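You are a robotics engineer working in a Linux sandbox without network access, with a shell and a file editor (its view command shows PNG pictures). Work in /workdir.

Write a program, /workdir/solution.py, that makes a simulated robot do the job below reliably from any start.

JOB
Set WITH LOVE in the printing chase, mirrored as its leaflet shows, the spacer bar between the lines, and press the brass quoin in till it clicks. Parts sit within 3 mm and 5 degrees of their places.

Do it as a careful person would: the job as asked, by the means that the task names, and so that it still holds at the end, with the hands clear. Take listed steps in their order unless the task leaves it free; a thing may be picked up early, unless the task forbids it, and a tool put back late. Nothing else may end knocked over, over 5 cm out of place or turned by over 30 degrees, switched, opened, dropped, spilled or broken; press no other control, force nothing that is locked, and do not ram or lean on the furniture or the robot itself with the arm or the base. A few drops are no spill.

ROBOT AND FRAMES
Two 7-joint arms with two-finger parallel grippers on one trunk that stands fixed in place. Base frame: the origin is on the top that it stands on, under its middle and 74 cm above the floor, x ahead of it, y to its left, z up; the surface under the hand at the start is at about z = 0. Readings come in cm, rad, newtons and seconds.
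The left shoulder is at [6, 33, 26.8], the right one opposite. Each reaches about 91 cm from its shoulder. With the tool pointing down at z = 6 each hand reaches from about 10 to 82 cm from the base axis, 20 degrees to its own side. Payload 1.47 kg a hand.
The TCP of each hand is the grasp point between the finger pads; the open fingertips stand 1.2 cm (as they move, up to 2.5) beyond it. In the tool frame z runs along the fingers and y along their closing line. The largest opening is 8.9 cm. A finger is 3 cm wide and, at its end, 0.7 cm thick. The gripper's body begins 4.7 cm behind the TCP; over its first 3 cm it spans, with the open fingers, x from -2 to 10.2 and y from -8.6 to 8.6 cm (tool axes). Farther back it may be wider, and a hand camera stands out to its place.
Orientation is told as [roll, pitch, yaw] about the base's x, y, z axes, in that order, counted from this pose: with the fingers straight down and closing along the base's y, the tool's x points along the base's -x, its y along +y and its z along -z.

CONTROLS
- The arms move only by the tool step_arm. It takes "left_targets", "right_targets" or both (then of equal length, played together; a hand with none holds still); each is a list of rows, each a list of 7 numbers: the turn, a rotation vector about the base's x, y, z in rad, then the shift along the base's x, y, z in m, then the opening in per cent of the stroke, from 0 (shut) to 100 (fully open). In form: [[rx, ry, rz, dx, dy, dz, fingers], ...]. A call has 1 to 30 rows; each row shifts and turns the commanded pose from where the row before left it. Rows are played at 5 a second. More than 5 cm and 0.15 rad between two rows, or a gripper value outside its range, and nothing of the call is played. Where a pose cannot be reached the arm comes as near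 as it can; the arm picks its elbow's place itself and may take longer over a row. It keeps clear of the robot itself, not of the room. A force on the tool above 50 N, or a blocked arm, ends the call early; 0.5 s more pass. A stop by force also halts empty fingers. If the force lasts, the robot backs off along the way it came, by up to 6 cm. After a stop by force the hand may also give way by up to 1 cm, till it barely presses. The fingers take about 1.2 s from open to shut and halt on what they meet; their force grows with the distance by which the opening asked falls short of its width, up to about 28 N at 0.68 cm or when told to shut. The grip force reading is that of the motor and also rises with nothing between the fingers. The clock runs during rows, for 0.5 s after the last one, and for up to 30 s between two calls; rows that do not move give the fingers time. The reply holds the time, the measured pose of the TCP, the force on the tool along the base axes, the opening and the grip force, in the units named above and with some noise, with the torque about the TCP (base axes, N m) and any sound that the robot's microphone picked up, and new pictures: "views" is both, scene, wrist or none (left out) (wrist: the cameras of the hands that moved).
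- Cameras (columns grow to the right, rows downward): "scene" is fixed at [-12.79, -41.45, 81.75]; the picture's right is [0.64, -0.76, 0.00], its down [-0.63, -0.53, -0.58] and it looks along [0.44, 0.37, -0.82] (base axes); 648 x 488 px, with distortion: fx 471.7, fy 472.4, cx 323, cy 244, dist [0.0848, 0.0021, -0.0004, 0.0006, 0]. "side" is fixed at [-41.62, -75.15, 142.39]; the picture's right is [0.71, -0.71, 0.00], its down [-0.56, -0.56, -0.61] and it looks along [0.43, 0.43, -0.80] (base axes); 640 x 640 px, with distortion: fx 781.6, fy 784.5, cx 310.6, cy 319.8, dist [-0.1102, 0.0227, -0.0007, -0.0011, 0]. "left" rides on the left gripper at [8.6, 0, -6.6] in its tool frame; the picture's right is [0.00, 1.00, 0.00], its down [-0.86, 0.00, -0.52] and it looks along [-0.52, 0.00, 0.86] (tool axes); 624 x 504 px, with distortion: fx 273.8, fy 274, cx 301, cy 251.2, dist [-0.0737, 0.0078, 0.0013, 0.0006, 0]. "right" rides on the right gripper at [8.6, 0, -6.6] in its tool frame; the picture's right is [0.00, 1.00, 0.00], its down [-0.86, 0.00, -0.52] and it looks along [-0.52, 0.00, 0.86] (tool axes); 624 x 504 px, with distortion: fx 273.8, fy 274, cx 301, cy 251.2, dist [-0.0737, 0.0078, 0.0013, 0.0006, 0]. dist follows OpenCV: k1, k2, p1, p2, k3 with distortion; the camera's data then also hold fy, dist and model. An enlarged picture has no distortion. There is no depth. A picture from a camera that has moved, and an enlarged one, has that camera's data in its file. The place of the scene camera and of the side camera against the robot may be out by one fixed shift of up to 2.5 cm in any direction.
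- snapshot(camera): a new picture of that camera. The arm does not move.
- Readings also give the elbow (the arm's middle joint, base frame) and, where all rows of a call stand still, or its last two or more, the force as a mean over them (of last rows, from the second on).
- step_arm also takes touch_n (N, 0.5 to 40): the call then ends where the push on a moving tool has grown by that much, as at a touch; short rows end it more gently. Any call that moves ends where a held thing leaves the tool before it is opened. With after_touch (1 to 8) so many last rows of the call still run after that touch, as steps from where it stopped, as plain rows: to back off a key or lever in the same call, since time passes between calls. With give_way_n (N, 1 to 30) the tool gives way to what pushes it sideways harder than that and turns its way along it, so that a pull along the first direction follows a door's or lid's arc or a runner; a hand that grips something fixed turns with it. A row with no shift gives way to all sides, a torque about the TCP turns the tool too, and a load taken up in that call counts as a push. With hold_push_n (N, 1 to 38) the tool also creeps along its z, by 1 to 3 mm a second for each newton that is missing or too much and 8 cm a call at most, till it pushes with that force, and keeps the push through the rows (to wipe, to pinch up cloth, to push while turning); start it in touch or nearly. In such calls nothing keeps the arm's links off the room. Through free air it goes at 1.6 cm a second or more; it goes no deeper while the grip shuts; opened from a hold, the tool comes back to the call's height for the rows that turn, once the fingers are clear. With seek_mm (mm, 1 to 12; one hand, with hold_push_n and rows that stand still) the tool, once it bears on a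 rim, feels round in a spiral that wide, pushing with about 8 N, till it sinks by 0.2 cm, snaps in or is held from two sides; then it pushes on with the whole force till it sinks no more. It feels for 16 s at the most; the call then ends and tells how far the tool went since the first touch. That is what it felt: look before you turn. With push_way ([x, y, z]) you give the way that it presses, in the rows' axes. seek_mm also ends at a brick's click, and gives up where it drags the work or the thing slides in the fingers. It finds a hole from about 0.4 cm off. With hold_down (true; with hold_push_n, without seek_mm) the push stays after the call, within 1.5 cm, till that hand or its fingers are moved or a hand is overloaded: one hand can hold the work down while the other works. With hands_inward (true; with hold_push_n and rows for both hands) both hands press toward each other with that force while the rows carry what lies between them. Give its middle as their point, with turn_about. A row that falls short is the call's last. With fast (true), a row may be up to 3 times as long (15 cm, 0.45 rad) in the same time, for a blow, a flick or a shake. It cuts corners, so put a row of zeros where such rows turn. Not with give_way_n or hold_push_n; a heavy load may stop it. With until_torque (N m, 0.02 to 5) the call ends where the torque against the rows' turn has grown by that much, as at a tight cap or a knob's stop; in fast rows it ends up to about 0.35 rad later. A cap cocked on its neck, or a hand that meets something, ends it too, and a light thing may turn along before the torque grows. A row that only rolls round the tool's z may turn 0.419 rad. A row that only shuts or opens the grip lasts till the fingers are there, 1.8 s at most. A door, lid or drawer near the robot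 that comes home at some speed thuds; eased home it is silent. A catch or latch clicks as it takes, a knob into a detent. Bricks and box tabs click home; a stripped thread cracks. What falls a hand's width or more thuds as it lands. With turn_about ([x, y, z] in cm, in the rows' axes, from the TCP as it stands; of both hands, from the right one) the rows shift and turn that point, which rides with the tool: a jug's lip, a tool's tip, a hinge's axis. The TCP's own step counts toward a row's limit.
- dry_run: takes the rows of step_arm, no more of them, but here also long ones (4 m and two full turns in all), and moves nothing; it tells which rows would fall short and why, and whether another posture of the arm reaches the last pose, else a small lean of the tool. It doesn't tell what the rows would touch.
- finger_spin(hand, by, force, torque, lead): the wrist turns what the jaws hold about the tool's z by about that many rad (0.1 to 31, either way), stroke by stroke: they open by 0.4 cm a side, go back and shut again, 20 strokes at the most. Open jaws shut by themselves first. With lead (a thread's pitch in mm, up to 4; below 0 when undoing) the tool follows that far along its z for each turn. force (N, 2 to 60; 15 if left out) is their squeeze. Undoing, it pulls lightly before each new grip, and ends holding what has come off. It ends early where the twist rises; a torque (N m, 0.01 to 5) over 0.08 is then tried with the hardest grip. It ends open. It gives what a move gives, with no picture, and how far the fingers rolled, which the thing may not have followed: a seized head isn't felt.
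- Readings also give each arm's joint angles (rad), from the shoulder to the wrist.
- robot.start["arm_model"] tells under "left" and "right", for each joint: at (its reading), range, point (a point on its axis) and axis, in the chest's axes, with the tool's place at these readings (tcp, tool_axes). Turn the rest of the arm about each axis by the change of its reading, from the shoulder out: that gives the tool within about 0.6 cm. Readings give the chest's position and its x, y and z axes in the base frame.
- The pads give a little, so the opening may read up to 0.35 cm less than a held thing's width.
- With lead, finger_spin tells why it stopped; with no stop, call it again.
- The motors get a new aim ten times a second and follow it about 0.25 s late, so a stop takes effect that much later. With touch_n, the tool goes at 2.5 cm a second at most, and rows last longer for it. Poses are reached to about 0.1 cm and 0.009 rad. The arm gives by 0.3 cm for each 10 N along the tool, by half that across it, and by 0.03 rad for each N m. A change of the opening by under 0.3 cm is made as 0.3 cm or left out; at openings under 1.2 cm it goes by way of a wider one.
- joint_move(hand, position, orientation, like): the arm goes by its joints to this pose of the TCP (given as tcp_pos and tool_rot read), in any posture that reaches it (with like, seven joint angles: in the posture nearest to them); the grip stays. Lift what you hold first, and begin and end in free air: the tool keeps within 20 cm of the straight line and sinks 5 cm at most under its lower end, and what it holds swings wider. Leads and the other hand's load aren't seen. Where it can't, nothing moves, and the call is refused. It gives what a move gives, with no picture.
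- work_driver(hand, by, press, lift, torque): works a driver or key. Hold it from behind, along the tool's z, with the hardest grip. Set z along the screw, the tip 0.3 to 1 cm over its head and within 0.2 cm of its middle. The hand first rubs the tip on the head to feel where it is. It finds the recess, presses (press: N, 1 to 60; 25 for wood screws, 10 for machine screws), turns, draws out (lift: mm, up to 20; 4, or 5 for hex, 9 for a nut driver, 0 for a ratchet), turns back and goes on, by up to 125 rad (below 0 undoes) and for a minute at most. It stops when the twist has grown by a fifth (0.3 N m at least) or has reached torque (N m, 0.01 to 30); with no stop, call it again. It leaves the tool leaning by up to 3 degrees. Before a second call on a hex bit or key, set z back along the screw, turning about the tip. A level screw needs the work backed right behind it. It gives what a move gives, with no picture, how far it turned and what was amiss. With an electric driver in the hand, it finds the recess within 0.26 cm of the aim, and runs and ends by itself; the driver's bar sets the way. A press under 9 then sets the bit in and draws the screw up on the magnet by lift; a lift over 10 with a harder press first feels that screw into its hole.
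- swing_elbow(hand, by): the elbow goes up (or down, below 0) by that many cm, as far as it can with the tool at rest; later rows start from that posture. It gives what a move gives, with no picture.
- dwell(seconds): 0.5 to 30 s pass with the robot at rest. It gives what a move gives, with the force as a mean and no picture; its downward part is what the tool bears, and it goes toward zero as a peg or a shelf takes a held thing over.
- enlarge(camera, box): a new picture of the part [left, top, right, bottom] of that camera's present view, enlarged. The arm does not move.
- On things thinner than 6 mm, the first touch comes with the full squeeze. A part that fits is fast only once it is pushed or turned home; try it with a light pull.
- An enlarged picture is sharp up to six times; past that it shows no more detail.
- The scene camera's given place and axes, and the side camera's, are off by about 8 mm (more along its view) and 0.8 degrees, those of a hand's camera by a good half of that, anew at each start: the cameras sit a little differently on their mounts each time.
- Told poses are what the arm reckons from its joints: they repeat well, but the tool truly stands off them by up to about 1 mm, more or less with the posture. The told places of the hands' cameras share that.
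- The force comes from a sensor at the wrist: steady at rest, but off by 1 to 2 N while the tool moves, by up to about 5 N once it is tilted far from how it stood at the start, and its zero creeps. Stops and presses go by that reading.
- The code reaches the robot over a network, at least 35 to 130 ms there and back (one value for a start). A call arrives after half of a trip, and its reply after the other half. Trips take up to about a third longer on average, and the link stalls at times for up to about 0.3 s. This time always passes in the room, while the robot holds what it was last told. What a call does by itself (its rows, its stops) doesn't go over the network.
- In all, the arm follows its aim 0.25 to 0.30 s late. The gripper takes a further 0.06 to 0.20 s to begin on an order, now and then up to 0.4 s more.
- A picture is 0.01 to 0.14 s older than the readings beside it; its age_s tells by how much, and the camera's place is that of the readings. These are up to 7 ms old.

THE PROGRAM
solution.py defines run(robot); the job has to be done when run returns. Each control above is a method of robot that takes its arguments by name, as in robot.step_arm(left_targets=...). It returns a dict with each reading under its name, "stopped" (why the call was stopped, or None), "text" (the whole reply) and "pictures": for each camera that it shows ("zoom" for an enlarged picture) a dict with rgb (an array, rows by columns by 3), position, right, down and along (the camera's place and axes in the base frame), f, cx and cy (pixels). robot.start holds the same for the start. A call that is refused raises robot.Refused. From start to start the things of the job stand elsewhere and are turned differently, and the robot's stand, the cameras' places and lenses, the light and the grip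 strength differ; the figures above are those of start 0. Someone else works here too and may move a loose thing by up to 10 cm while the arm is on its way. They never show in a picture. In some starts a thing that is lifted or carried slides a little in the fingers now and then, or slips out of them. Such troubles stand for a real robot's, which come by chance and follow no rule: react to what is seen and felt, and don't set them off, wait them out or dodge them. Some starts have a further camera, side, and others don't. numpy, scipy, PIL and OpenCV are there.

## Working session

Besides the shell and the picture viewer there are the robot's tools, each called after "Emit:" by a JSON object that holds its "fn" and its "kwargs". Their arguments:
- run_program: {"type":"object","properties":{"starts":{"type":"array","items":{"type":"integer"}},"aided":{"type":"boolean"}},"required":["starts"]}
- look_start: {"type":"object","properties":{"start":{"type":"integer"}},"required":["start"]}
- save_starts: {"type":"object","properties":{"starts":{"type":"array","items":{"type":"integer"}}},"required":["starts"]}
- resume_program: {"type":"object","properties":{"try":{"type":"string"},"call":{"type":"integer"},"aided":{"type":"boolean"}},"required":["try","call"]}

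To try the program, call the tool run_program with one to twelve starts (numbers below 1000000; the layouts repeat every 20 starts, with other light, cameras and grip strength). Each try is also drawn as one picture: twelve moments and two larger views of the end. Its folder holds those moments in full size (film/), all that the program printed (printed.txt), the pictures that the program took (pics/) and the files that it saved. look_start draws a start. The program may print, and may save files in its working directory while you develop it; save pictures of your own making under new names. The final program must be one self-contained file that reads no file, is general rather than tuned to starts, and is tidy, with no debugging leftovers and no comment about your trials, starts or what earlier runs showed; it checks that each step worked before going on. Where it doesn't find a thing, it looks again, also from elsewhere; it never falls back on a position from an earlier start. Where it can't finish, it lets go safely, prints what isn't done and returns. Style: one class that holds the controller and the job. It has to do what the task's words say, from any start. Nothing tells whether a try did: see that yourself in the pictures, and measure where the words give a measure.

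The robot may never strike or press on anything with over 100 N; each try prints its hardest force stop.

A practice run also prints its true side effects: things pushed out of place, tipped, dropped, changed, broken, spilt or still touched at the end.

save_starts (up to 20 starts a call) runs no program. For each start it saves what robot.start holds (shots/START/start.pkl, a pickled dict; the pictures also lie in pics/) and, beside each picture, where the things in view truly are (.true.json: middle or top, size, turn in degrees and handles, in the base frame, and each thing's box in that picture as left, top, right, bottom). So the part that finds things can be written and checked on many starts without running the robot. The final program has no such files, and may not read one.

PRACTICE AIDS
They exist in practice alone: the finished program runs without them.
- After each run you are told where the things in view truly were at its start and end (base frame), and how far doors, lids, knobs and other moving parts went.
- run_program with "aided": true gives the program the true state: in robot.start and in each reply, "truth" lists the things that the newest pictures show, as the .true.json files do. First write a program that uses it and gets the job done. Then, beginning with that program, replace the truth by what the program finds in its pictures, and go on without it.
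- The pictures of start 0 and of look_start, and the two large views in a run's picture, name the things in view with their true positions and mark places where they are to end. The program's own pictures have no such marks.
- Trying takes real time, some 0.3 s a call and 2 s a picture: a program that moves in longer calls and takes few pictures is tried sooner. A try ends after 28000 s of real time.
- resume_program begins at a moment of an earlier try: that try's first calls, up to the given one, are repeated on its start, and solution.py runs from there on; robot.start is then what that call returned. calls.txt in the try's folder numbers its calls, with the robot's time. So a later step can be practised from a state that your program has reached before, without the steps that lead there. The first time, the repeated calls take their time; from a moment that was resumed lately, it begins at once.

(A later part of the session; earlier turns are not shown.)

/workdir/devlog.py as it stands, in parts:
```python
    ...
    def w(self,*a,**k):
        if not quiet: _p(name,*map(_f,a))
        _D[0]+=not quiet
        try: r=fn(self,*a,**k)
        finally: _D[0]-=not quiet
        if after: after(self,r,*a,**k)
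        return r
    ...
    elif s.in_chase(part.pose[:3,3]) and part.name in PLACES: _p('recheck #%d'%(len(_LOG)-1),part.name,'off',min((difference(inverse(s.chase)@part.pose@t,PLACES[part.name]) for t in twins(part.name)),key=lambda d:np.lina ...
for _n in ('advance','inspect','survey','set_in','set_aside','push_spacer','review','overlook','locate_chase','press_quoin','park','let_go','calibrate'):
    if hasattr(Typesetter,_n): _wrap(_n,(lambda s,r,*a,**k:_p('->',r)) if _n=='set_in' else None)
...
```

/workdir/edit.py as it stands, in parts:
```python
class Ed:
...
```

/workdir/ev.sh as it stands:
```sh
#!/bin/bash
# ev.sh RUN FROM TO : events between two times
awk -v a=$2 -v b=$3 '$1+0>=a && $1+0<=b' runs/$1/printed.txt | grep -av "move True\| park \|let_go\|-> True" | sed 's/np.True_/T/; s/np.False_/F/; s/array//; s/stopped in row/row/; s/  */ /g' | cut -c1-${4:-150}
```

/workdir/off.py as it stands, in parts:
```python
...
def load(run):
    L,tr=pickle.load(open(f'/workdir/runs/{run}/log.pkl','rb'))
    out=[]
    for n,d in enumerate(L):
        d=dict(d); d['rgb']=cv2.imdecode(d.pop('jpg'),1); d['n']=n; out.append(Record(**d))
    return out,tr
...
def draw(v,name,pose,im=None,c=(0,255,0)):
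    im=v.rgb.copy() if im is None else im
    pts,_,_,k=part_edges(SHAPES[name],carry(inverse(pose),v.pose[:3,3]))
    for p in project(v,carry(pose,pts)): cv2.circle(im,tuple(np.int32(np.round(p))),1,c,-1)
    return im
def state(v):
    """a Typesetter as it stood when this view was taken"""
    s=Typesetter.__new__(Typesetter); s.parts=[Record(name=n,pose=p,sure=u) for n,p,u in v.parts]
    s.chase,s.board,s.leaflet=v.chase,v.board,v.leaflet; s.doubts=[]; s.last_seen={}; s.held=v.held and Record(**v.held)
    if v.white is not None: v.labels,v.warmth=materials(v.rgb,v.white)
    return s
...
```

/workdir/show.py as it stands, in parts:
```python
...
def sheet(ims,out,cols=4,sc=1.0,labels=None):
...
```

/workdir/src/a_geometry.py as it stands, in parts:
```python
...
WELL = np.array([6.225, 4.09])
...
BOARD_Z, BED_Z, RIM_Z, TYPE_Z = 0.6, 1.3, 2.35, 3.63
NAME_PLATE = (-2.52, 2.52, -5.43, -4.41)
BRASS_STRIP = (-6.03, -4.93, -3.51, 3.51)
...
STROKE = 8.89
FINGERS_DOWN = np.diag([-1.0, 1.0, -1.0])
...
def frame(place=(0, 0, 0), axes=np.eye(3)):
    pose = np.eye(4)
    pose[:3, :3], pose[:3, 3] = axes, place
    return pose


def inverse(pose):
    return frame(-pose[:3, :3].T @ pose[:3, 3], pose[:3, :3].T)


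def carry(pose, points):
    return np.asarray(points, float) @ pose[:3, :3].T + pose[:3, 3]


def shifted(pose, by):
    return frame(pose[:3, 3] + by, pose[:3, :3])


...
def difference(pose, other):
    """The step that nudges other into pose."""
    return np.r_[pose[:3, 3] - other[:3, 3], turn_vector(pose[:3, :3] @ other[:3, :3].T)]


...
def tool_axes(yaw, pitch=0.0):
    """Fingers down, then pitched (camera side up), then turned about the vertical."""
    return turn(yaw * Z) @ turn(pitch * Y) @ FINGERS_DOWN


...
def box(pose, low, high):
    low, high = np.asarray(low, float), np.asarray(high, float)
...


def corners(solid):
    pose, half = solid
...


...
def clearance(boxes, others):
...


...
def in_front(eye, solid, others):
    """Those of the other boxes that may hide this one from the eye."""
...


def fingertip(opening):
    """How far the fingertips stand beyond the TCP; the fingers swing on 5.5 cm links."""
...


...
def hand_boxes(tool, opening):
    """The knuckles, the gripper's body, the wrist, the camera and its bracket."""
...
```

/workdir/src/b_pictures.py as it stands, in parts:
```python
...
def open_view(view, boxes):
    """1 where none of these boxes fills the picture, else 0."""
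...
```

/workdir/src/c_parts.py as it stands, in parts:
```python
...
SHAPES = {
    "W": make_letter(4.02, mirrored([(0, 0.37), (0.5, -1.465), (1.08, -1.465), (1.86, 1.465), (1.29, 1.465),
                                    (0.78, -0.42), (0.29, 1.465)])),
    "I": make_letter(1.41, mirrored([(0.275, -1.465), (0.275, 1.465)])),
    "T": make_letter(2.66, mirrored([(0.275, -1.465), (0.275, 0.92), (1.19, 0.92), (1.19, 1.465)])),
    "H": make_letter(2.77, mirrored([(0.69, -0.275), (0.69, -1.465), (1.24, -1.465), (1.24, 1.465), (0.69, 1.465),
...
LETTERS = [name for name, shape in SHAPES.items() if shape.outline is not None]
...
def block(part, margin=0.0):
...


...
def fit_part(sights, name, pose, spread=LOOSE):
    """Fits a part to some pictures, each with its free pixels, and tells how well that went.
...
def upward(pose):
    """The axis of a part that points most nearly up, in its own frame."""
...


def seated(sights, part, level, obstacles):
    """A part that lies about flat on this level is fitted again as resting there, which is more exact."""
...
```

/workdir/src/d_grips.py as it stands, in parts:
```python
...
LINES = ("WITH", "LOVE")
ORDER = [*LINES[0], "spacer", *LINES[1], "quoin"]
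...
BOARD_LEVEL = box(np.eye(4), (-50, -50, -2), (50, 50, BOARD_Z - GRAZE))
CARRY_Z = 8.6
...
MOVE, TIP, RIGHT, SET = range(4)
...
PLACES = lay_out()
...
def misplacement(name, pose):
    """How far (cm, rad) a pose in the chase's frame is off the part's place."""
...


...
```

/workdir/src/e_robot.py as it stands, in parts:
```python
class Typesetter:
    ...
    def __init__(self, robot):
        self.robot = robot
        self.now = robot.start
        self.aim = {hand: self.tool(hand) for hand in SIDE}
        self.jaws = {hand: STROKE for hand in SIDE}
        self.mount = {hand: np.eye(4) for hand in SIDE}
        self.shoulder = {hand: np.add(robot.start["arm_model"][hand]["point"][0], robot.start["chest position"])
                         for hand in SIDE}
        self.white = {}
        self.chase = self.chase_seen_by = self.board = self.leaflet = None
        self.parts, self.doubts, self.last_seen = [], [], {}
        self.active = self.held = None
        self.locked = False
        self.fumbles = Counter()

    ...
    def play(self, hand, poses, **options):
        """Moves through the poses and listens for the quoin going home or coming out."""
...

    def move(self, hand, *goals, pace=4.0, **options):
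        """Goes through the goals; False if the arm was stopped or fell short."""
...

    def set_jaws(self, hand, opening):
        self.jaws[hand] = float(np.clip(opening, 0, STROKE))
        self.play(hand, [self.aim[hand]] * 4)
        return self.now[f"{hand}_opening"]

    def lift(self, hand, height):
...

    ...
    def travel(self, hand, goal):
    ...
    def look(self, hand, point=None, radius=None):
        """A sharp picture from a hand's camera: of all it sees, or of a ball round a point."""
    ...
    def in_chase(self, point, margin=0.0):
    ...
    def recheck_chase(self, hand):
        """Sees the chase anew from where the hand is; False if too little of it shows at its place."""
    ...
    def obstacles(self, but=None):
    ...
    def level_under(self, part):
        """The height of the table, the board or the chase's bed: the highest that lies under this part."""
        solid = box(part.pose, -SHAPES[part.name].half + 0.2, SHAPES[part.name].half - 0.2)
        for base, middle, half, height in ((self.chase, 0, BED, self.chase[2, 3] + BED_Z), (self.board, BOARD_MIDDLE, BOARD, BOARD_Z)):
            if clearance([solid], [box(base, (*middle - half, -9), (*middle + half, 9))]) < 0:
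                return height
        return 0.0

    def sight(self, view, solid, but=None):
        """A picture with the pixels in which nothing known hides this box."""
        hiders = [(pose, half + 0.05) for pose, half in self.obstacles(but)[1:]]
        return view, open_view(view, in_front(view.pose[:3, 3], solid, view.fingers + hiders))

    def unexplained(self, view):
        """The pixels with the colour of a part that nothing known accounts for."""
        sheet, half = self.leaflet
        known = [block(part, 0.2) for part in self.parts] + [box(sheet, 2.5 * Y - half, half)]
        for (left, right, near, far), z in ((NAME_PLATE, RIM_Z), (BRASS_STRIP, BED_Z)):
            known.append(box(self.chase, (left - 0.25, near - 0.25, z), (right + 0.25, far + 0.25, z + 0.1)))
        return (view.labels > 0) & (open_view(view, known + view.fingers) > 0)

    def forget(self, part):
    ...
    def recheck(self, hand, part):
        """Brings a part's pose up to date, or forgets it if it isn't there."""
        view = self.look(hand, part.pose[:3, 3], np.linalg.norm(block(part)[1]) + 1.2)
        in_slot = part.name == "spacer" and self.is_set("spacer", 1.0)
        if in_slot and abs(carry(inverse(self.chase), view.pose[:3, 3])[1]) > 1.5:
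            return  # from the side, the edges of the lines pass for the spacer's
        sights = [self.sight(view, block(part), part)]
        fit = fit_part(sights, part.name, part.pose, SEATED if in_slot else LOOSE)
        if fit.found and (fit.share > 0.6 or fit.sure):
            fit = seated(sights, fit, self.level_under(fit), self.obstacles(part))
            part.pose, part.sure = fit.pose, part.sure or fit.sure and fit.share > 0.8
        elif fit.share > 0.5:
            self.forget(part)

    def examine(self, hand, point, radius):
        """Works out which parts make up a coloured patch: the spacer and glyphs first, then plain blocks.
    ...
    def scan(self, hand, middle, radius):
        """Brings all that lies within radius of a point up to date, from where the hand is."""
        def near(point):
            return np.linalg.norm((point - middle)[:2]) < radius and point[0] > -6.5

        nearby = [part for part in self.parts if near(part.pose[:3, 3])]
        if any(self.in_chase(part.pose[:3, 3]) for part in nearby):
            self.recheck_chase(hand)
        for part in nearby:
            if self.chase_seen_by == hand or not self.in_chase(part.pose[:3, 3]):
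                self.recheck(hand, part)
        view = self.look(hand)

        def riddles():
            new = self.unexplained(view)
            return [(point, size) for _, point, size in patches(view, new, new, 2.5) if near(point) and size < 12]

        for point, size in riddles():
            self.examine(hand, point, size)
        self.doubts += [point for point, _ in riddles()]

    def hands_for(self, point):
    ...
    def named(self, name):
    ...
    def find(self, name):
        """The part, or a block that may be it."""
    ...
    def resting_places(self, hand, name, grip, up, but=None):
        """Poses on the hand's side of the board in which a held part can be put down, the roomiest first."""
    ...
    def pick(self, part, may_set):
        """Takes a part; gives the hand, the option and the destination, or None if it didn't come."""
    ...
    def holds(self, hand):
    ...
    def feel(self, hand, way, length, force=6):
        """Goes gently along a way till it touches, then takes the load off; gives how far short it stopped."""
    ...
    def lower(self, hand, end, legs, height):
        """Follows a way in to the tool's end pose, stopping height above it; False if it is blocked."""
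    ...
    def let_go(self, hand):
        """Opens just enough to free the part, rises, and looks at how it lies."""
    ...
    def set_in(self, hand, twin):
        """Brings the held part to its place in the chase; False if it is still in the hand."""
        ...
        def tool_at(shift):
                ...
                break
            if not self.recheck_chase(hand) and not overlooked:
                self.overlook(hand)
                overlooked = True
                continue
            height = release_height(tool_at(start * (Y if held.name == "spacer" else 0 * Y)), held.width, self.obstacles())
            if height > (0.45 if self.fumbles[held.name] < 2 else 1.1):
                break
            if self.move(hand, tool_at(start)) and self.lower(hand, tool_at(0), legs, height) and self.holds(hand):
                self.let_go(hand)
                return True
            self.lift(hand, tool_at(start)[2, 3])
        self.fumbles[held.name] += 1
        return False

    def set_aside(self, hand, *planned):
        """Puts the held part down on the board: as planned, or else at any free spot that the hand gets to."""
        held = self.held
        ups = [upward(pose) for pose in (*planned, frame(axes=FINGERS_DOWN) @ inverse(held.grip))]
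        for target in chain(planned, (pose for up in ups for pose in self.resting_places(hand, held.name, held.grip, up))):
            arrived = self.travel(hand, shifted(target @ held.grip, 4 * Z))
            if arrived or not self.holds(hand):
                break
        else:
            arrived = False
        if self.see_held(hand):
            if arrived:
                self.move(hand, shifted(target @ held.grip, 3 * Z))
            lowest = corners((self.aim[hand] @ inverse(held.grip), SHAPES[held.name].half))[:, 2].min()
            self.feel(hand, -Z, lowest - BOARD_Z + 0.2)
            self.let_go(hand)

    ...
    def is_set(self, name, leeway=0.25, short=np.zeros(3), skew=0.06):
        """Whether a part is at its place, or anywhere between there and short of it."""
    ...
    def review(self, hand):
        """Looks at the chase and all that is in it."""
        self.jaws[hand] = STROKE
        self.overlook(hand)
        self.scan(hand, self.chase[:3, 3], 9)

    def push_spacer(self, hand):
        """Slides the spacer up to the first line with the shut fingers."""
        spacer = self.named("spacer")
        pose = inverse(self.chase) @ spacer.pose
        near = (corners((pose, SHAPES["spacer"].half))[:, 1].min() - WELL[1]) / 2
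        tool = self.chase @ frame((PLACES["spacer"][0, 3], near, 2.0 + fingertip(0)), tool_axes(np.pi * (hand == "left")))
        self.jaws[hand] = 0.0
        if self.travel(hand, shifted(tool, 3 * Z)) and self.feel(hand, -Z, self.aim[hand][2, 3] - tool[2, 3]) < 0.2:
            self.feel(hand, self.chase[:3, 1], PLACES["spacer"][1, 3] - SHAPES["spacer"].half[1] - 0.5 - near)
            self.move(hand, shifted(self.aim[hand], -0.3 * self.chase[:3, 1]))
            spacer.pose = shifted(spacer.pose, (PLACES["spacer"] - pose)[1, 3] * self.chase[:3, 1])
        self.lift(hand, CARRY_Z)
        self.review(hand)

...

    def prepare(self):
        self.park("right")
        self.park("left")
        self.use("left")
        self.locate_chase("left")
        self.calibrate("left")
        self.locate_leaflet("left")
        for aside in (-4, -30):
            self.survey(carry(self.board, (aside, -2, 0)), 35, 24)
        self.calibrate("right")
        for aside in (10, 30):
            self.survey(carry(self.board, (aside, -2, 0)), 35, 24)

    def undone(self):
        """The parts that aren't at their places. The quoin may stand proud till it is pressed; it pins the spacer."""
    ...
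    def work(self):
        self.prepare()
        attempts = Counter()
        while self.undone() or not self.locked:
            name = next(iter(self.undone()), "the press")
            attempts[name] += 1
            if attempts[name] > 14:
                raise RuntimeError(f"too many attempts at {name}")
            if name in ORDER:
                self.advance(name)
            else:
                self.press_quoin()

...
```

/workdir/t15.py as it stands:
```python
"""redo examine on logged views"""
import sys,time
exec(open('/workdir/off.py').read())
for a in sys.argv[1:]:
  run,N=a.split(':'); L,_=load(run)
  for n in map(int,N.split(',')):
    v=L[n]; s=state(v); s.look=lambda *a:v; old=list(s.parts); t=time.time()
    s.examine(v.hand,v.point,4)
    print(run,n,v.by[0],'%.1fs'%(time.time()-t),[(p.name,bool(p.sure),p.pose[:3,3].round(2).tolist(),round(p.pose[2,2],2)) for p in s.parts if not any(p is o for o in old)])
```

View /workdir/v/s.png

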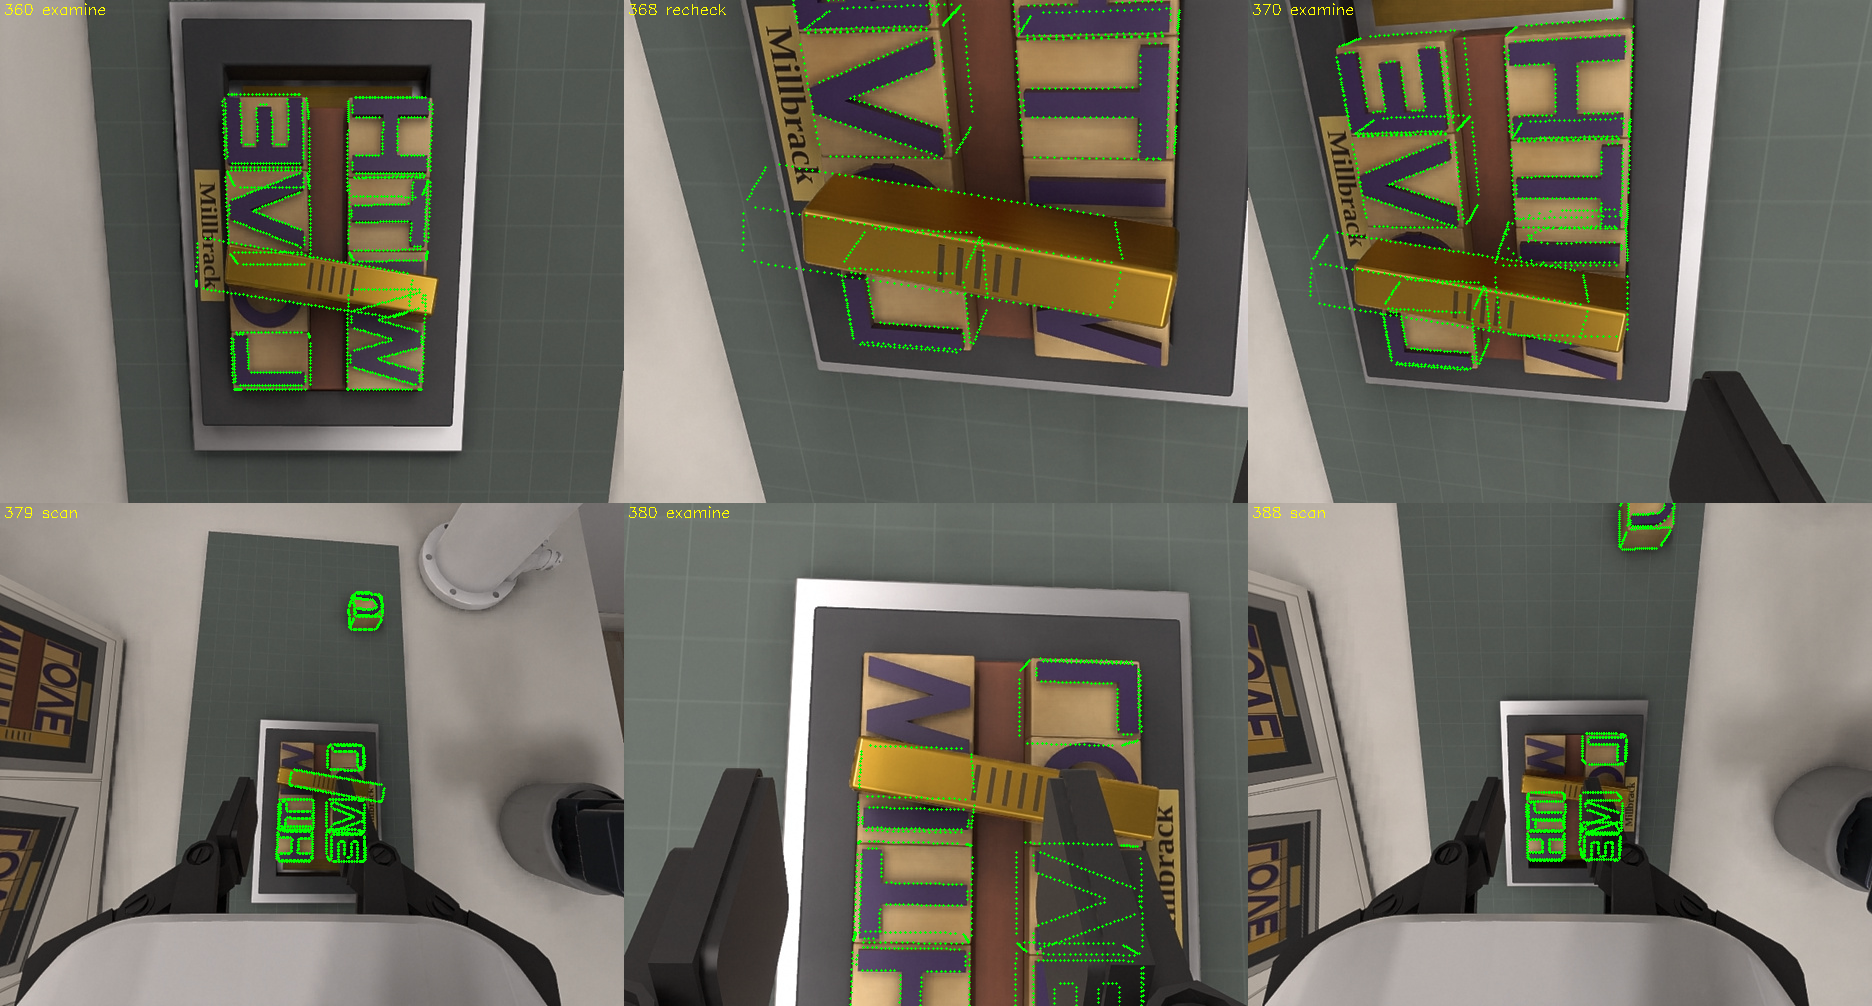

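```bash
cd /workdir && grep -an "force" runs/023_start456/printed.txt | cut -c1-260 | head; awk '/move False/ && /F \[/' runs/023_start456/printed.txt | awk -F'F \\[' '{split($2,a,/[],]/); f=sqrt(a[1]^2+a[2]^2+a[3]^2); if (f>6) print substr($0,1,220)}' | head; grep -a "move False" runs/023_start456/printed.txt | grep -av "stopped in row [0-9]* (....\?t h[a-z)]* at" | cut -c1-230 | head
```

```text
595:1565.3    move False stopped in row 20 (left hand): the force on the tool passed its limi at [-20.95   2.76   7.28] miss [-0.07  0.01  1.96  0.74 -0.24 -0.24] F [0.4, -0.4, -1.0] open 1.4
1565.3    move False stopped in row 20 (left hand): the force on the tool passed its limi at [-20.95   2.76   7.28] miss [-0.07  0.01  1.96  0.74 -0.24 -0.24] F [0.4, -0.4, -1.0] open 1.4
1567.8    move False stopped in row 4 (left hand): the arm was blocked (forearm on someth at [-20.97   5.73   7.67] miss [-0.11  0.02  2.36  0.39 -0.7  -0.54] F [0.2, 0.0, -1.1] open 1.4
1572.5    move False stopped in row 21 (left hand): the arm was blocked (forearm on somet at [-29.23   7.36   6.73] miss [-0.08 -0.12  1.45  0.43 -0.54 -0.37] F [0.3, -0.4, -0.7] open 1.4
1577.4    move False stopped in row 20 (left hand): the arm was blocked (forearm on somet at [-24.01   5.74   7.72] miss [-0.09  0.06  2.42 -0.01 -0.04  0.06] F [0.3, 0.0, -0.7] open 1.4
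1582.1    move False stopped in row 21 (left hand): the arm was blocked; the commanded po at [-26.44   1.26   7.22] miss [ 0.05  0.03  1.91  0.3  -0.76 -0.39] F [-0.1, 0.0, -1.8] open 1.4
1587.0    move False stopped in row 21 (left hand): the arm was blocked; the commanded po at [-17.86   8.46   8.24] miss [-0.38 -0.09  2.94 -0.05 -0.48 -0.27] F [0.0, -0.5, -0.4] open 1.4
1592.2    move False stopped in row 22 (left hand): the arm was blocked; the commanded po at [-29.52   7.38   7.08] miss [ 0.17  0.11  1.8   0.35 -0.87 -0.44] F [0.3, -0.3, -1.7] open 1.4
```

```bash
cd /workdir && ./ev.sh 023_start456 1490 1640 210 | grep -av "recheck #[0-9]* [A-Za-z]* off\| chase #\|DRY" | head -50; ls runs/023_start456 runs/023_start456/film | head -30
```

```text
1507.1 travel failed left [16.68 44.21 13.75] yaw 173.9 tilt 19.5
1507.1 note #387 <quoin? [19.87 43.84 1. ] yaw -96.3 tilt 0.0> share 1.00
1507.1 plan <quoin? [19.87 43.84 1. ] yaw -96.3 tilt 0.0> (left, <aim1 open 3.0 gap 0.56 grip [ 0. -1.08 -2.42]>, [28. 26.95 4.53] yaw 180.0 tilt 90.0)
1522.2 held #391 True (T, ([ 0.1 , -0.08, -0.02, -0.04, -0.09, 0.07])) open 1.4
1522.2 set_aside left [28. 26.95 4.53] yaw 180.0 tilt 90.0
1528.6 held #392 True (T, ([-0.06, 0.04, 0.1 , -0.13, 0.03, 0.03])) open 1.4
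1533.2 move False row 12 (left hand at [-21.21 2.88 5.8 ] miss [0.02 0.03 0.37 0. 0. 0. ] F [0.6, 0.0, 0.6] open 1.4
1538.9 advance quoin
1538.9 survey [27.94 26.92 0. ] 26 16
1542.8 inspect <quoin? [27.98 26.83 4.53] yaw 179.5 tilt 90.0>
1546.9 note #400 <quoin [28.01 26.83 4.53] yaw -180.0 tilt 90.0> share 1.00
1546.9 plan <quoin [28.01 26.83 4.53] yaw -180.0 tilt 90.0> (left, <aim2 open 3.0 gap 0.62 grip [ 0. -1.42 1.95]>, [28. 26.95 1.6 ] yaw 180.0 tilt 0.0)
1560.2 held #403 True (T, ([ 0.04, -0.55, -2.18, 28.08, 0.05, 0.07])) open 1.4
1560.2 set_aside left [28. 26.95 1.6 ] yaw 180.0 tilt 0.0
1565.3 move False row 20 (left hand): the force on the tool passed its limi at [-20.95 2.76 7.28] miss [-0.07 0.01 1.96 0.74 -0.24 -0.24] F [0.4, -0.4, -1.0] open 1.4
1565.3 travel failed left [27.96 28.93 5.37] yaw 90.5 tilt 85.8
1567.8 move False row 4 (left hand): the arm was blocked (forearm on someth at [-20.97 5.73 7.67] miss [-0.11 0.02 2.36 0.39 -0.7 -0.54] F [0.2, 0.0, -1.1] open 1.4
1567.8 travel failed left [30.96 28.93 5.37] yaw 90.0 tilt 85.8
1572.5 move False row 21 (left hand): the arm was blocked (forearm on somet at [-29.23 7.36 6.73] miss [-0.08 -0.12 1.45 0.43 -0.54 -0.37] F [0.3, -0.4, -0.7] open 1.4
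1572.5 travel failed left [32.58 37.33 5.37] yaw 134.6 tilt 85.8
1572.5 travel failed left [26.02 26.91 5.37] yaw 179.9 tilt 85.8
1572.5 travel failed left [26.35 31.4 5.37] yaw 45.8 tilt 85.8
1572.5 travel failed left [23.59 31.56 5.37] yaw -136.5 tilt 85.8
1577.4 move False row 20 (left hand): the arm was blocked (forearm on somet at [-24.01 5.74 7.72] miss [-0.09 0.06 2.42 -0.01 -0.04 0.06] F [0.3, 0.0, -0.7] open 1.4
1577.4 travel failed left [30.96 31.93 5.37] yaw 90.0 tilt 85.8
1577.4 travel failed left [26.02 23.91 5.37] yaw 179.9 tilt 85.8
1582.1 move False row 21 (left hand): the arm was blocked; the commanded po at [-26.44 1.26 7.22] miss [ 0.05 0.03 1.91 0.3 -0.76 -0.39] F [-0.1, 0.0, -1.8] open 1.4
1582.1 travel failed left [26.35 34.4 5.37] yaw 45.8 tilt 85.8
1582.1 travel failed left [17.59 25.56 5.37] yaw -136.5 tilt 85.8
1587.0 move False row 21 (left hand): the arm was blocked; the commanded po at [-17.86 8.46 8.24] miss [-0.38 -0.09 2.94 -0.05 -0.48 -0.27] F [0.0, -0.5, -0.4] open 1.4
1587.0 travel failed left [33.96 25.93 5.37] yaw 90.0 tilt 85.8
1587.0 travel failed left [23.02 26.91 5.37] yaw 179.9 tilt 85.8
1592.2 move False row 22 (left hand): the arm was blocked; the commanded po at [-29.52 7.38 7.08] miss [ 0.17 0.11 1.8 0.35 -0.87 -0.44] F [0.3, -0.3, -1.7] open 1.4
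1592.2 travel failed left [32.35 37.39 5.37] yaw 45.8 tilt 85.8
1592.2 travel failed left [20.59 31.56 5.37] yaw -136.5 tilt 85.8
1592.2 travel failed left [20.58 22.33 5.37] yaw 134.6 tilt 85.8
1598.8 held #404 True (T, ([ 0.01, 0.13, 0.03, -0.83, 0.01, 0.03])) open 1.4
1603.6 move False row 12 (left hand at [-19.16 2.79 6.58] miss [ 0.03 0.06 0.44 0.11 0.11 -0.01] F [-0.5, 0.2, 1.1] open 1.4
1609.5 recheck #405 LOST <quoin [27.96 26.94 4.83] yaw 179.9 tilt 89.9>
1609.5 note #407 <quoin [27.96 30.86 2.35] yaw -0.1 tilt 6.0> share 1.00
1609.5 advance quoin
1609.5 plan <quoin [27.96 30.86 2.35] yaw -0.1 tilt 6.0> (left, <aim3 open 8.9 gap 0.52 grip [-1.17 0. 1.84]>, [25.12 13.46 2.29] yaw -90.1 tilt 0.3)
1624.4 held #410 True (T, ([ 0.05, -0.06, 0.06, 0.02, 1.1 , 0.1 ])) open 7.88
1624.4 set_in left [0. 0. 0.] yaw 0.0 tilt 0.0
1629.4 held #411 True (T, ([-0.04, 0.01, -0.06, -0.24, -4.27, -0.29])) open 7.88
1636.8 move False row 3 (left hand) at [-6.54 -0.11 5.1 ] miss [-0.08 0.18 -0.04 0.51 0.06 -0. ] F [0.1, 0.9, -0.1] open 7.88
runs/023_start456:
calls.txt
film
film.png
log.pkl
pics
printed.txt
solution.py

runs/023_start456/film:
00_0s.png
01_61s.png
02_100s.png
03_178s.png
04_250s.png
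05_398s.png
06_554s.png
07_804s.png
08_943s.png
09_1162s.png
10_1379s.png
11_1668s.png
```

```bash
cd /workdir && cp -r src src_v23 && cat > p1.py <<'E'
from edit import Ed
rep=Ed('src/e_robot.py')
rep("""        self.parts, self.doubts, self.last_seen = [], [], {}
""","""        self.parts, self.doubts, self.last_seen, self.placed = [], [], {}, set()
""")
rep("""    def set_jaws(self, hand, opening):""","""    def home_in(self, hand, goal):
        \"\"\"Goes to a pose close by, and makes up for what the arm misses it by.\"\"\"
        for _ in range(3):
            if not self.move(hand, goal):
                return False
            if np.linalg.norm(difference(goal, self.tool(hand))[:3]) < 0.05:
                break
        return True

    def set_jaws(self, hand, opening):""")
rep("""        \"\"\"The height of the table, the board or the chase's bed: the highest that lies under this part.\"\"\"
        solid = box(part.pose, -SHAPES[part.name].half + 0.2, SHAPES[part.name].half - 0.2)
""","""        \"\"\"The height of the table, the board, the chase's bed or the type: the highest that lies under this part.\"\"\"
        solid = block(part, -0.2)
        if self.in_chase(part.pose[:3, 3], 1.0) and part.pose[2, 3] - np.abs(upward(part.pose)) @ solid[1] > TYPE_Z - 0.3:
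            return self.chase[2, 3] + TYPE_Z
""")
rep("""        \"\"\"A picture with the pixels in which nothing known hides this box.\"\"\"
        hiders = [(pose, half + 0.05) for pose, half in self.obstacles(but)[1:]]
        return view, open_view(view, in_front(view.pose[:3, 3], solid, view.fingers + hiders))
""","""        \"\"\"A picture with the pixels in which nothing known hides this box, and no brass plate mimics it.\"\"\"
        hiders = [(pose, half + 0.05) for pose, half in self.obstacles(but)[1:]]
        return view, open_view(view, [*in_front(view.pose[:3, 3], solid, view.fingers + hiders), self.brasses()[0]])

    def brasses(self):
        \"\"\"The chase's name plate and the strip in its bed.\"\"\"
        return [box(self.chase, (left - 0.25, near - 0.25, z), (right + 0.25, far + 0.25, z + 0.1))
                for (left, right, near, far), z in ((NAME_PLATE, RIM_Z), (BRASS_STRIP, BED_Z))]
""")
rep("""        known = [block(part, 0.2) for part in self.parts] + [box(sheet, 2.5 * Y - half, half)]
        for (left, right, near, far), z in ((NAME_PLATE, RIM_Z), (BRASS_STRIP, BED_Z)):
            known.append(box(self.chase, (left - 0.25, near - 0.25, z), (right + 0.25, far + 0.25, z + 0.1)))
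""","""        known = [block(part, 0.2) for part in self.parts] + [box(sheet, 2.5 * Y - half, half)] + self.brasses()
""")
rep("""        \"\"\"Brings a part's pose up to date, or forgets it if it isn't there.\"\"\"""",
    """        \"\"\"Brings a part's pose up to date and gives True, or forgets it if it isn't there, or leaves it if hidden.\"\"\"""")
rep("""            return  # from the side""","""            return False  # from the side""")
rep("""        if fit.found and (fit.share > 0.6 or fit.sure):
            fit = seated(sights, fit, self.level_under(fit), self.obstacles(part))
            part.pose, part.sure = fit.pose, part.sure or fit.sure and fit.share > 0.8
        elif fit.share > 0.5:
            self.forget(part)
""","""        seen = fit.found and (fit.share > 0.6 or fit.sure)
        if seen:
            fit = seated(sights, fit, self.level_under(fit), self.obstacles(part))
            part.pose, part.sure = fit.pose, part.sure or fit.sure and fit.share > 0.8
        elif fit.share > 0.5:
            self.forget(part)
        return seen

    def recall(self, hand, names):
        \"\"\"Parts that were set and then lost sight of may still be at their places, perhaps under something.\"\"\"
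        for name in names:
            part = Record(name=name, pose=self.chase @ PLACES[name], sure=True)
            if not self.named(name) and clearance([block(part)], [block(other) for other in self.parts]) > -0.4:
                covered = clearance([block(part)], [block(other) for other in self.parts if other.pose[2, 3] > TYPE_Z]) < 1.1
                self.parts.append(part)
                if not self.recheck(hand, part) and not covered:
                    self.forget(part)
""")
rep("""        nearby = [part for part in self.parts if near(part.pose[:3, 3])]
        if any(self.in_chase(part.pose[:3, 3]) for part in nearby):
            self.recheck_chase(hand)
        for part in nearby:
            if self.chase_seen_by == hand or not self.in_chase(part.pose[:3, 3]):
                self.recheck(hand, part)
        view = self.look(hand)
""","""        nearby = [part for part in self.parts if near(part.pose[:3, 3])]
        placed = [name for name in ORDER if name in self.placed and near((self.chase @ PLACES[name])[:3, 3])]
        if placed or any(self.in_chase(part.pose[:3, 3]) for part in nearby):
            self.recheck_chase(hand)
        self.recall(hand, placed)
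        for part in nearby:
            if self.chase_seen_by == hand or not self.in_chase(part.pose[:3, 3]):
                self.recheck(hand, part)
        view = self.look(hand)
""")
rep("""            self.examine(hand, point, size)
        self.doubts""","""            self.examine(hand, point, size)
        self.recall(hand, placed)
        self.doubts""")
rep("""            if self.move(hand, tool_at(start)) and self.lower(hand, tool_at(0), legs, height) and self.holds(hand):
                self.let_go(hand)
                return True
            self.lift""","""            if self.home_in(hand, tool_at(start)) and self.lower(hand, tool_at(0), legs, height) and self.holds(hand):
                self.placed.add(held.name)
                self.let_go(hand)
                return True
            self.feel(hand, -self.chase[:3, 0], 0.15)  # off the neighbour, which would be dragged up
            self.lift""")
rep("""        \"\"\"Puts the held part down on the board: as planned, or else at any free spot that the hand gets to.\"\"\"
        held = self.held
        ups = [upward(pose) for pose in (*planned, frame(axes=FINGERS_DOWN) @ inverse(held.grip))]
        for target in chain(planned, (pose for up in ups for pose in self.resting_places(hand, held.name, held.grip, up))):
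            arrived = self.travel(hand, shifted(target @ held.grip, 4 * Z))
""","""        \"\"\"Puts the held part down on the board: as planned, or else at any free spot that the hand gets to.\"\"\"
        def has_room(pose):
            \"\"\"A part that has turned in the fingers may ask for a hand that lies too low.\"\"\"
            tool = shifted(pose @ held.grip, Z)
            return tool[2, 2] < -0.3 and clearance(hand_boxes(tool, held.width), [BOARD_LEVEL, *self.obstacles()]) > 0

        held = self.held
        ups = [upward(pose) for pose in (*planned, frame(axes=FINGERS_DOWN) @ inverse(held.grip))]
        others = (pose for up in ups for pose in self.resting_places(hand, held.name, held.grip, up))
        for target in filter(has_room, chain(planned, others)):
            arrived = self.travel(hand, shifted(target @ held.grip, 4 * Z))
""")
rep("""            if arrived:
                self.move(hand, shifted(target @ held.grip, 3 * Z))""","""            if arrived and has_room(target):
                self.move(hand, shifted(target @ held.grip, 3 * Z))""")
s=open('src/e_robot.py').read()
a=s.index("    def push_spacer(self, hand):"); b=s.index("    def prepare(self):")
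new='''    def poise(self, hand, x, y, z):
        """Brings the shut fingertips to a point in the chase's frame."""
        self.jaws[hand] = 0.0
        return self.travel(hand, self.chase @ frame((x, y, z + fingertip(0)), tool_axes(np.pi * (hand == "left"))))

    def outline(self, name):
        """A part's corners in the chase's frame, from the lowest to the highest."""
        points = carry(inverse(self.chase), corners(block(self.named(name))))
        return points[points[:, 2].argsort()]

    def push_spacer(self, hand):
        """Slides the spacer up to the first line with the shut fingers."""
        spacer, place = self.named("spacer"), PLACES["spacer"][:3, 3]
        near = (self.outline("spacer")[:, 1].min() - WELL[1]) / 2
        if self.poise(hand, place[0], near, 5.0) and self.feel(hand, -Z, 3.0) < 0.2:
            self.feel(hand, self.chase[:3, 1], place[1] - SHAPES["spacer"].half[1] - 0.5 - near)
            self.move(hand, shifted(self.aim[hand], -0.3 * self.chase[:3, 1]))
            spacer.pose = shifted(spacer.pose, (place[1] - self.outline("spacer")[:, 1].mean()) * self.chase[:3, 1])
        self.review(hand)

    def tamp(self, hand, name):
        """Presses a letter that stands proud down level with the others, near its highest edge."""
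        self.fumbles["tamp", name] += 1
        points = self.outline(name)
        x, y, _ = np.average(points[4:], axis=0, weights=(1, 1, 4, 4))
        if self.poise(hand, x, y, points[-1, 2] + 1.0):
            self.feel(hand, -Z, points[-1, 2] + 1.15 - TYPE_Z, 15)
        self.review(hand)

    def press_quoin(self):
        """Presses on the quoin's top with the shut fingers, harder each time, till it clicks."""
        hand = "left"
        if self.poise(hand, PLACES["quoin"][0, 3] - 1.0, 0.0, self.outline("quoin")[4:, 2].mean() + 1.5):
            self.move(hand, shifted(self.aim[hand], -2.0 * Z), pace=0.3, touch_n=4)
            for force in (15, 25, 35):
                if not self.locked:
                    self.play(hand, [self.aim[hand]] * 11, hold_push_n=force)
                    self.aim[hand] = self.tool(hand)
        self.review(hand)
        if self.undone():
            self.review("right")

    def in_the_way(self, name):
        """The parts that have to leave the chase before this one can be set: strays, and those that come after it."""
        later = ORDER[ORDER.index(name) + 1:]
        if name in LINES[0]:
            later = [other for other in later if other in LINES[0] or other == "quoin"]
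        well = box(self.chase, (*-WELL, BED_Z), (*WELL, 7))
        inside = [part for part in self.parts if clearance([block(part)], [well]) < -0.1 and part is not self.named(name)]
        strays = [part for part in inside if not (part.sure and part.name in ORDER and self.is_set(part.name, 1.0))]
        followers = [part for other in later[::-1] for part in inside if part.name == other]
        return sorted(strays, key=lambda part: -part.pose[2, 3]), followers

    def advance(self, name):
        """Makes one move toward getting a part into its place. Nothing leaves the chase without a second look."""
        hand = self.active or "left"
        if any(self.in_the_way(name)):
            self.review(hand)
        strays, followers = self.in_the_way(name)
        if self.undone()[:1] != [name]:
            return
        if name == "spacer" and not strays and not followers and self.is_set(name, 0.25, -2.0 * Y, 0.2):
            self.push_spacer(hand)
        elif (name in LETTERS and not strays and self.is_set(name, 0.8, skew=0.45)
              and self.outline(name)[-1, 2] > TYPE_Z + 0.2 and self.fumbles["tamp", name] < 2):
            self.tamp(hand, name)
        elif strays or followers:
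            self.transfer((strays + followers)[0], may_set=False)
        else:
            self.transfer(self.find(name), may_set=True)

    def transfer(self, part, may_set):
        """Takes a part and puts it into its place if it may and can, else down on the board."""
        taken = part and self.pick(part, may_set)
        if taken:
            hand, option, target = taken
            if option.aim != SET:
                self.set_aside(hand, target)
            elif not self.set_in(hand, option.setting):
                self.fumbles[hand, part.name, option.kind] += 1
                self.set_aside(hand)

'''
open('src/e_robot.py','w').write(s[:a]+new+s[b:])
rep=Ed('src/e_robot.py')
rep("""        \"\"\"Looks at the chase and all that is in it.\"\"\"
        self.jaws[hand] = STROKE
""","""        \"\"\"Rises, and looks at the chase and all that is in it.\"\"\"
        self.lift(hand, CARRY_Z)
        self.jaws[hand] = STROKE
""")
rep("attempts[name] > 14","attempts[name] > 20")
E
python p1.py && cat edit.py && sed -i "s/for _n in ('advance','inspect'/for _n in ('tamp','advance','inspect'/" devlog.py && sed -i 's/s.doubts=\[\]; s.last_seen={};/s.doubts=[]; s.last_seen={}; s.placed=set();/' off.py && ./build.sh devlog.py && cat t17.py mkresume.py devstop.py
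```

```text
class Ed:
    def __init__(s,p): s.p=p; s.s=open(p).read()
    def __call__(s,a,b,cnt=1):
        assert s.s.count(a)==cnt,(a,s.s.count(a))
        s.s=s.s.replace(a,b); open(s.p,'w').write(s.s)
"""redo all examine views of runs, compare with online"""
import sys,time
exec(open('/workdir/off.py').read())
for run in sys.argv[1:]:
    L,_=load(run); n=bad=0; t=time.time()
    for v in L[:-1]:
        if v.by[0]!='examine' or v.t>200: continue
        s=state(v); s.look=lambda *a:v; old=list(s.parts)
        s.examine(v.hand,v.point,4)
        new=[p for p in s.parts if not any(p is o for o in old)]
        on=[q for q in L[v.n+1].parts if not any(q[0]==o.name and np.allclose(q[1],o.pose) for o in old)]
        n+=1
        same=len(new)==len(on) and all(any(q[0]==p.name and q[2]==p.sure and np.linalg.norm(q[1][:3,3]-p.pose[:3,3])<.3 for q in on) for p in new)
        if not same: print(run,v.n,[(p.name,bool(p.sure),p.pose[:3,3].round(1).tolist()) for p in new],'online',[(q[0],bool(q[2]),q[1][:3,3].round(1).tolist()) for q in on])
    print(run,n,'views %.0fs'%(time.time()-t))
"""mkresume.py RUN TIME [extra.py]: solution.py that goes on from the advance at TIME; prints the call number"""
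import sys,pickle,base64,subprocess,numpy as np
run,T=sys.argv[1],float(sys.argv[2])
L,_=pickle.load(open(f'runs/{run}/log.pkl','rb'))
nxt=next((v for v in L if v['t']>T+0.05),L[-1]); prev=[v for v in L if v['t']<=T+0.05]
mount={v['hand']:np.linalg.inv(v['told'])@v['pose'] for v in prev}; white={v['hand']:v['white'] for v in prev}
st=dict(parts=nxt['parts'],chase=nxt['chase'],board=nxt['board'],leaflet=nxt['leaflet'],mount=mount,white=white,active=prev[-1]['hand'])
calls=[l.split() for l in open(f'runs/{run}/calls.txt')]
k=max(int(c[0]) for c in calls if c[3] in('step_arm','joint_move') and float(c[1])<=T+0.06)
def plain(x):
    if isinstance(x,np.ndarray): return 'np.array(%r)'%(x.tolist(),)
    if isinstance(x,dict): return '{'+','.join('%r:%s'%(a,plain(b)) for a,b in x.items())+'}'
    if isinstance(x,(list,tuple)): return '['+','.join(map(plain,x))+']'
    return repr(bool(x)) if isinstance(x,np.bool_) else repr(x)
lens=pickle.load(open(f'runs/{run}/log.pkl','rb'))[1]
open('v/res.py','w').write('''
_ST=%s
def _prep(self):
    for k,x in _ST.items(): setattr(self,k,x)
    self.leaflet=tuple(self.leaflet); self.parts=[Record(name=n,pose=p,sure=u) for n,p,u in _ST['parts']]; self.chase_seen_by=self.active
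    for h in SIDE: self.jaws[h]=min(STROKE,self.now[h+'_opening']+0.01)
Typesetter.prepare=_prep
_init0=_init
def _init(self,robot):
    st=dict(robot.start)
    st['pictures']={h:robot.snapshot(camera=h)['pictures'][h] for h in SIDE}
    if 'arm_model' not in st: st['arm_model']={h:dict(point=[[6,SIDE[h]*33,0]]) for h in SIDE}
    robot.start=st; _init0(self,robot)
'''%plain(st))
subprocess.run(['./build.sh','devlog.py','v/res.py',*sys.argv[3:]]); print('call',k)

_adv=Typesetter.advance; _cnt=[0]
def _stopping(self,name):
    _cnt[0]+=1
    if _cnt[0]>_MAXADV: raise RuntimeError('dev stop')
    return _adv(self,name)
Typesetter.advance=_stopping
_MAXADV=2
```

```bash
cd /workdir && python - <<'E'
from edit import Ed
rep=Ed('mkresume.py')
rep("active=prev[-1]['hand'])","active=prev[-1]['hand'],placed=sorted({p[0] for v in prev for p in v['parts'] if p[2] and v['chase'] is not None and np.abs((np.linalg.inv(v['chase'])@p[1])[:2,3]).max()<6.2}-set('UY')))")
rep("self.chase_seen_by=self.active","self.chase_seen_by=self.active; self.placed=set(self.placed)")
E
cat > t19.py <<'E'
"""redo recheck views near the chase, compare with online"""
import sys,time
exec(open('/workdir/off.py').read())
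for run in sys.argv[1:]:
    L,_=load(run); n=0; t=time.time(); D=[]
    for v in L[:-1]:
        if v.by[0]!='recheck': continue
        s=state(v); s.look=lambda *a:v
        part=min(s.parts,key=lambda p:np.linalg.norm(p.pose[:3,3]-v.point))
        if not s.in_chase(part.pose[:3,3],3): continue
        s.recheck(v.hand,part); kept=any(p is part for p in s.parts)
        on=[q for q in L[v.n+1].parts if q[0]==part.name and np.linalg.norm(q[1][:3,3]-v.point)<1.5]
        n+=1
        if kept!=bool(on): print(run,v.n,part.name,'now',kept,'online',bool(on))
        elif kept:
            d=difference(part.pose,on[0][1]); D.append(d)
            if np.linalg.norm(d[:3])>0.08 or np.linalg.norm(d[3:])>0.03: print(run,v.n,part.name,d.round(2),'off place now %.2f online %.2f'%(misplacement(part.name,inverse(s.chase)@part.pose)[0],misplacement(part.name,inverse(s.chase)@on[0][1])[0]))
    print(run,n,'views %.0fs'%(time.time()-t),np.std(D,0))
E
(python t19.py 020_start502 020_start504 020_start507 020_start508 020_start509 > v/o1.txt &  python t19.py 020_start510 020_start511 020_start515 020_start517 020_start519 > v/o2.txt; wait); cat v/o1.txt v/o2.txt; python t15.py 023_start440:360 023_start445:378
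```

```text
020_start502 35 views 18s [0.001 0.    0.    0.    0.    0.001]
020_start504 35 views 16s [0.001 0.    0.    0.    0.    0.001]
020_start507 36 views 16s [0.001 0.001 0.    0.    0.    0.001]
020_start508 35 views 15s [0.001 0.    0.    0.    0.    0.001]
020_start509 35 views 15s [0.002 0.001 0.001 0.002 0.002 0.001]
020_start510 157 quoin [ 0.   -0.2   0.18 -0.23  0.01  0.  ] off place now 0.26 online 0.03
020_start510 35 views 18s [0.001 0.034 0.029 0.038 0.002 0.001]
020_start511 35 views 16s [0.001 0.001 0.    0.    0.    0.001]
020_start515 35 views 16s [0.004 0.001 0.    0.    0.    0.001]
020_start517 52 views 23s [0.002 0.002 0.    0.    0.    0.002]
020_start519 35 views 16s [0.001 0.001 0.    0.    0.    0.001]
023_start440 360 examine 11.8s [('quoin', True, [25.35, -4.28, 4.61], np.float64(1.0))]
023_start445 378 examine 11.6s [('quoin', True, [31.06, 1.58, 4.6], np.float64(1.0))]
```

```bash
cd /workdir && cat > t20.py <<'E'
exec(open('/workdir/off.py').read())
L,_=load('020_start510'); v=L[157]; s=state(v)
part=min(s.parts,key=lambda p:np.linalg.norm(p.pose[:3,3]-v.point))
ims=[]
for mask in (1,0):
    hiders=[(p,h+.05) for p,h in s.obstacles(part)[1:]]
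    sights=[s.sight(v,block(part),part)] if mask else [(v,open_view(v,in_front(v.pose[:3,3],block(part),v.fingers+hiders)))]
    fit=fit_part(sights,'quoin',part.pose); print(mask,difference(inverse(s.chase)@fit.pose,PLACES['quoin'])[:3],fit.pose[2,:3],fit.found,fit.score,fit.match,fit.share,s.level_under(fit))
    f2=seated(sights,fit,s.level_under(fit),s.obstacles(part)); print(f2 is fit,f2.match)
    ims.append(draw(v,'quoin',fit.pose,np.uint8(v.rgb*(0.5+0.5*sights[0][1][...,None]))))
print((inverse(s.chase)@part.pose).round(2)); print([ (w.n,w.by[0],round(w.t)) for w in L[150:175]])
show.sheet(ims,'v/s.png',2,1,['a','b'])
E
python t20.py
```

```text
1 [ 0.188 -0.023  0.173] [-0.23   0.009  0.973] True 9.900227418514302 94 0.5906080674292594 1.2658971040300908
True 94
0 [ 0.188 -0.023  0.173] [-0.23   0.009  0.973] True 9.900227418514302 94 0.5906080674292594 1.2658971040300908
True 94
[[-1.   -0.   -0.   -5.51]
 [ 0.   -1.   -0.    0.04]
 [-0.   -0.    1.    2.3 ]
 [ 0.    0.    0.    1.  ]]
[(150, 'recheck', 606), (151, 'recheck', 606), (152, 'recheck', 606), (153, 'recheck', 606), (154, 'recheck', 606), (155, 'recheck', 606), (156, 'recheck', 606), (157, 'recheck', 606), (158, 'scan', 606)]
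```

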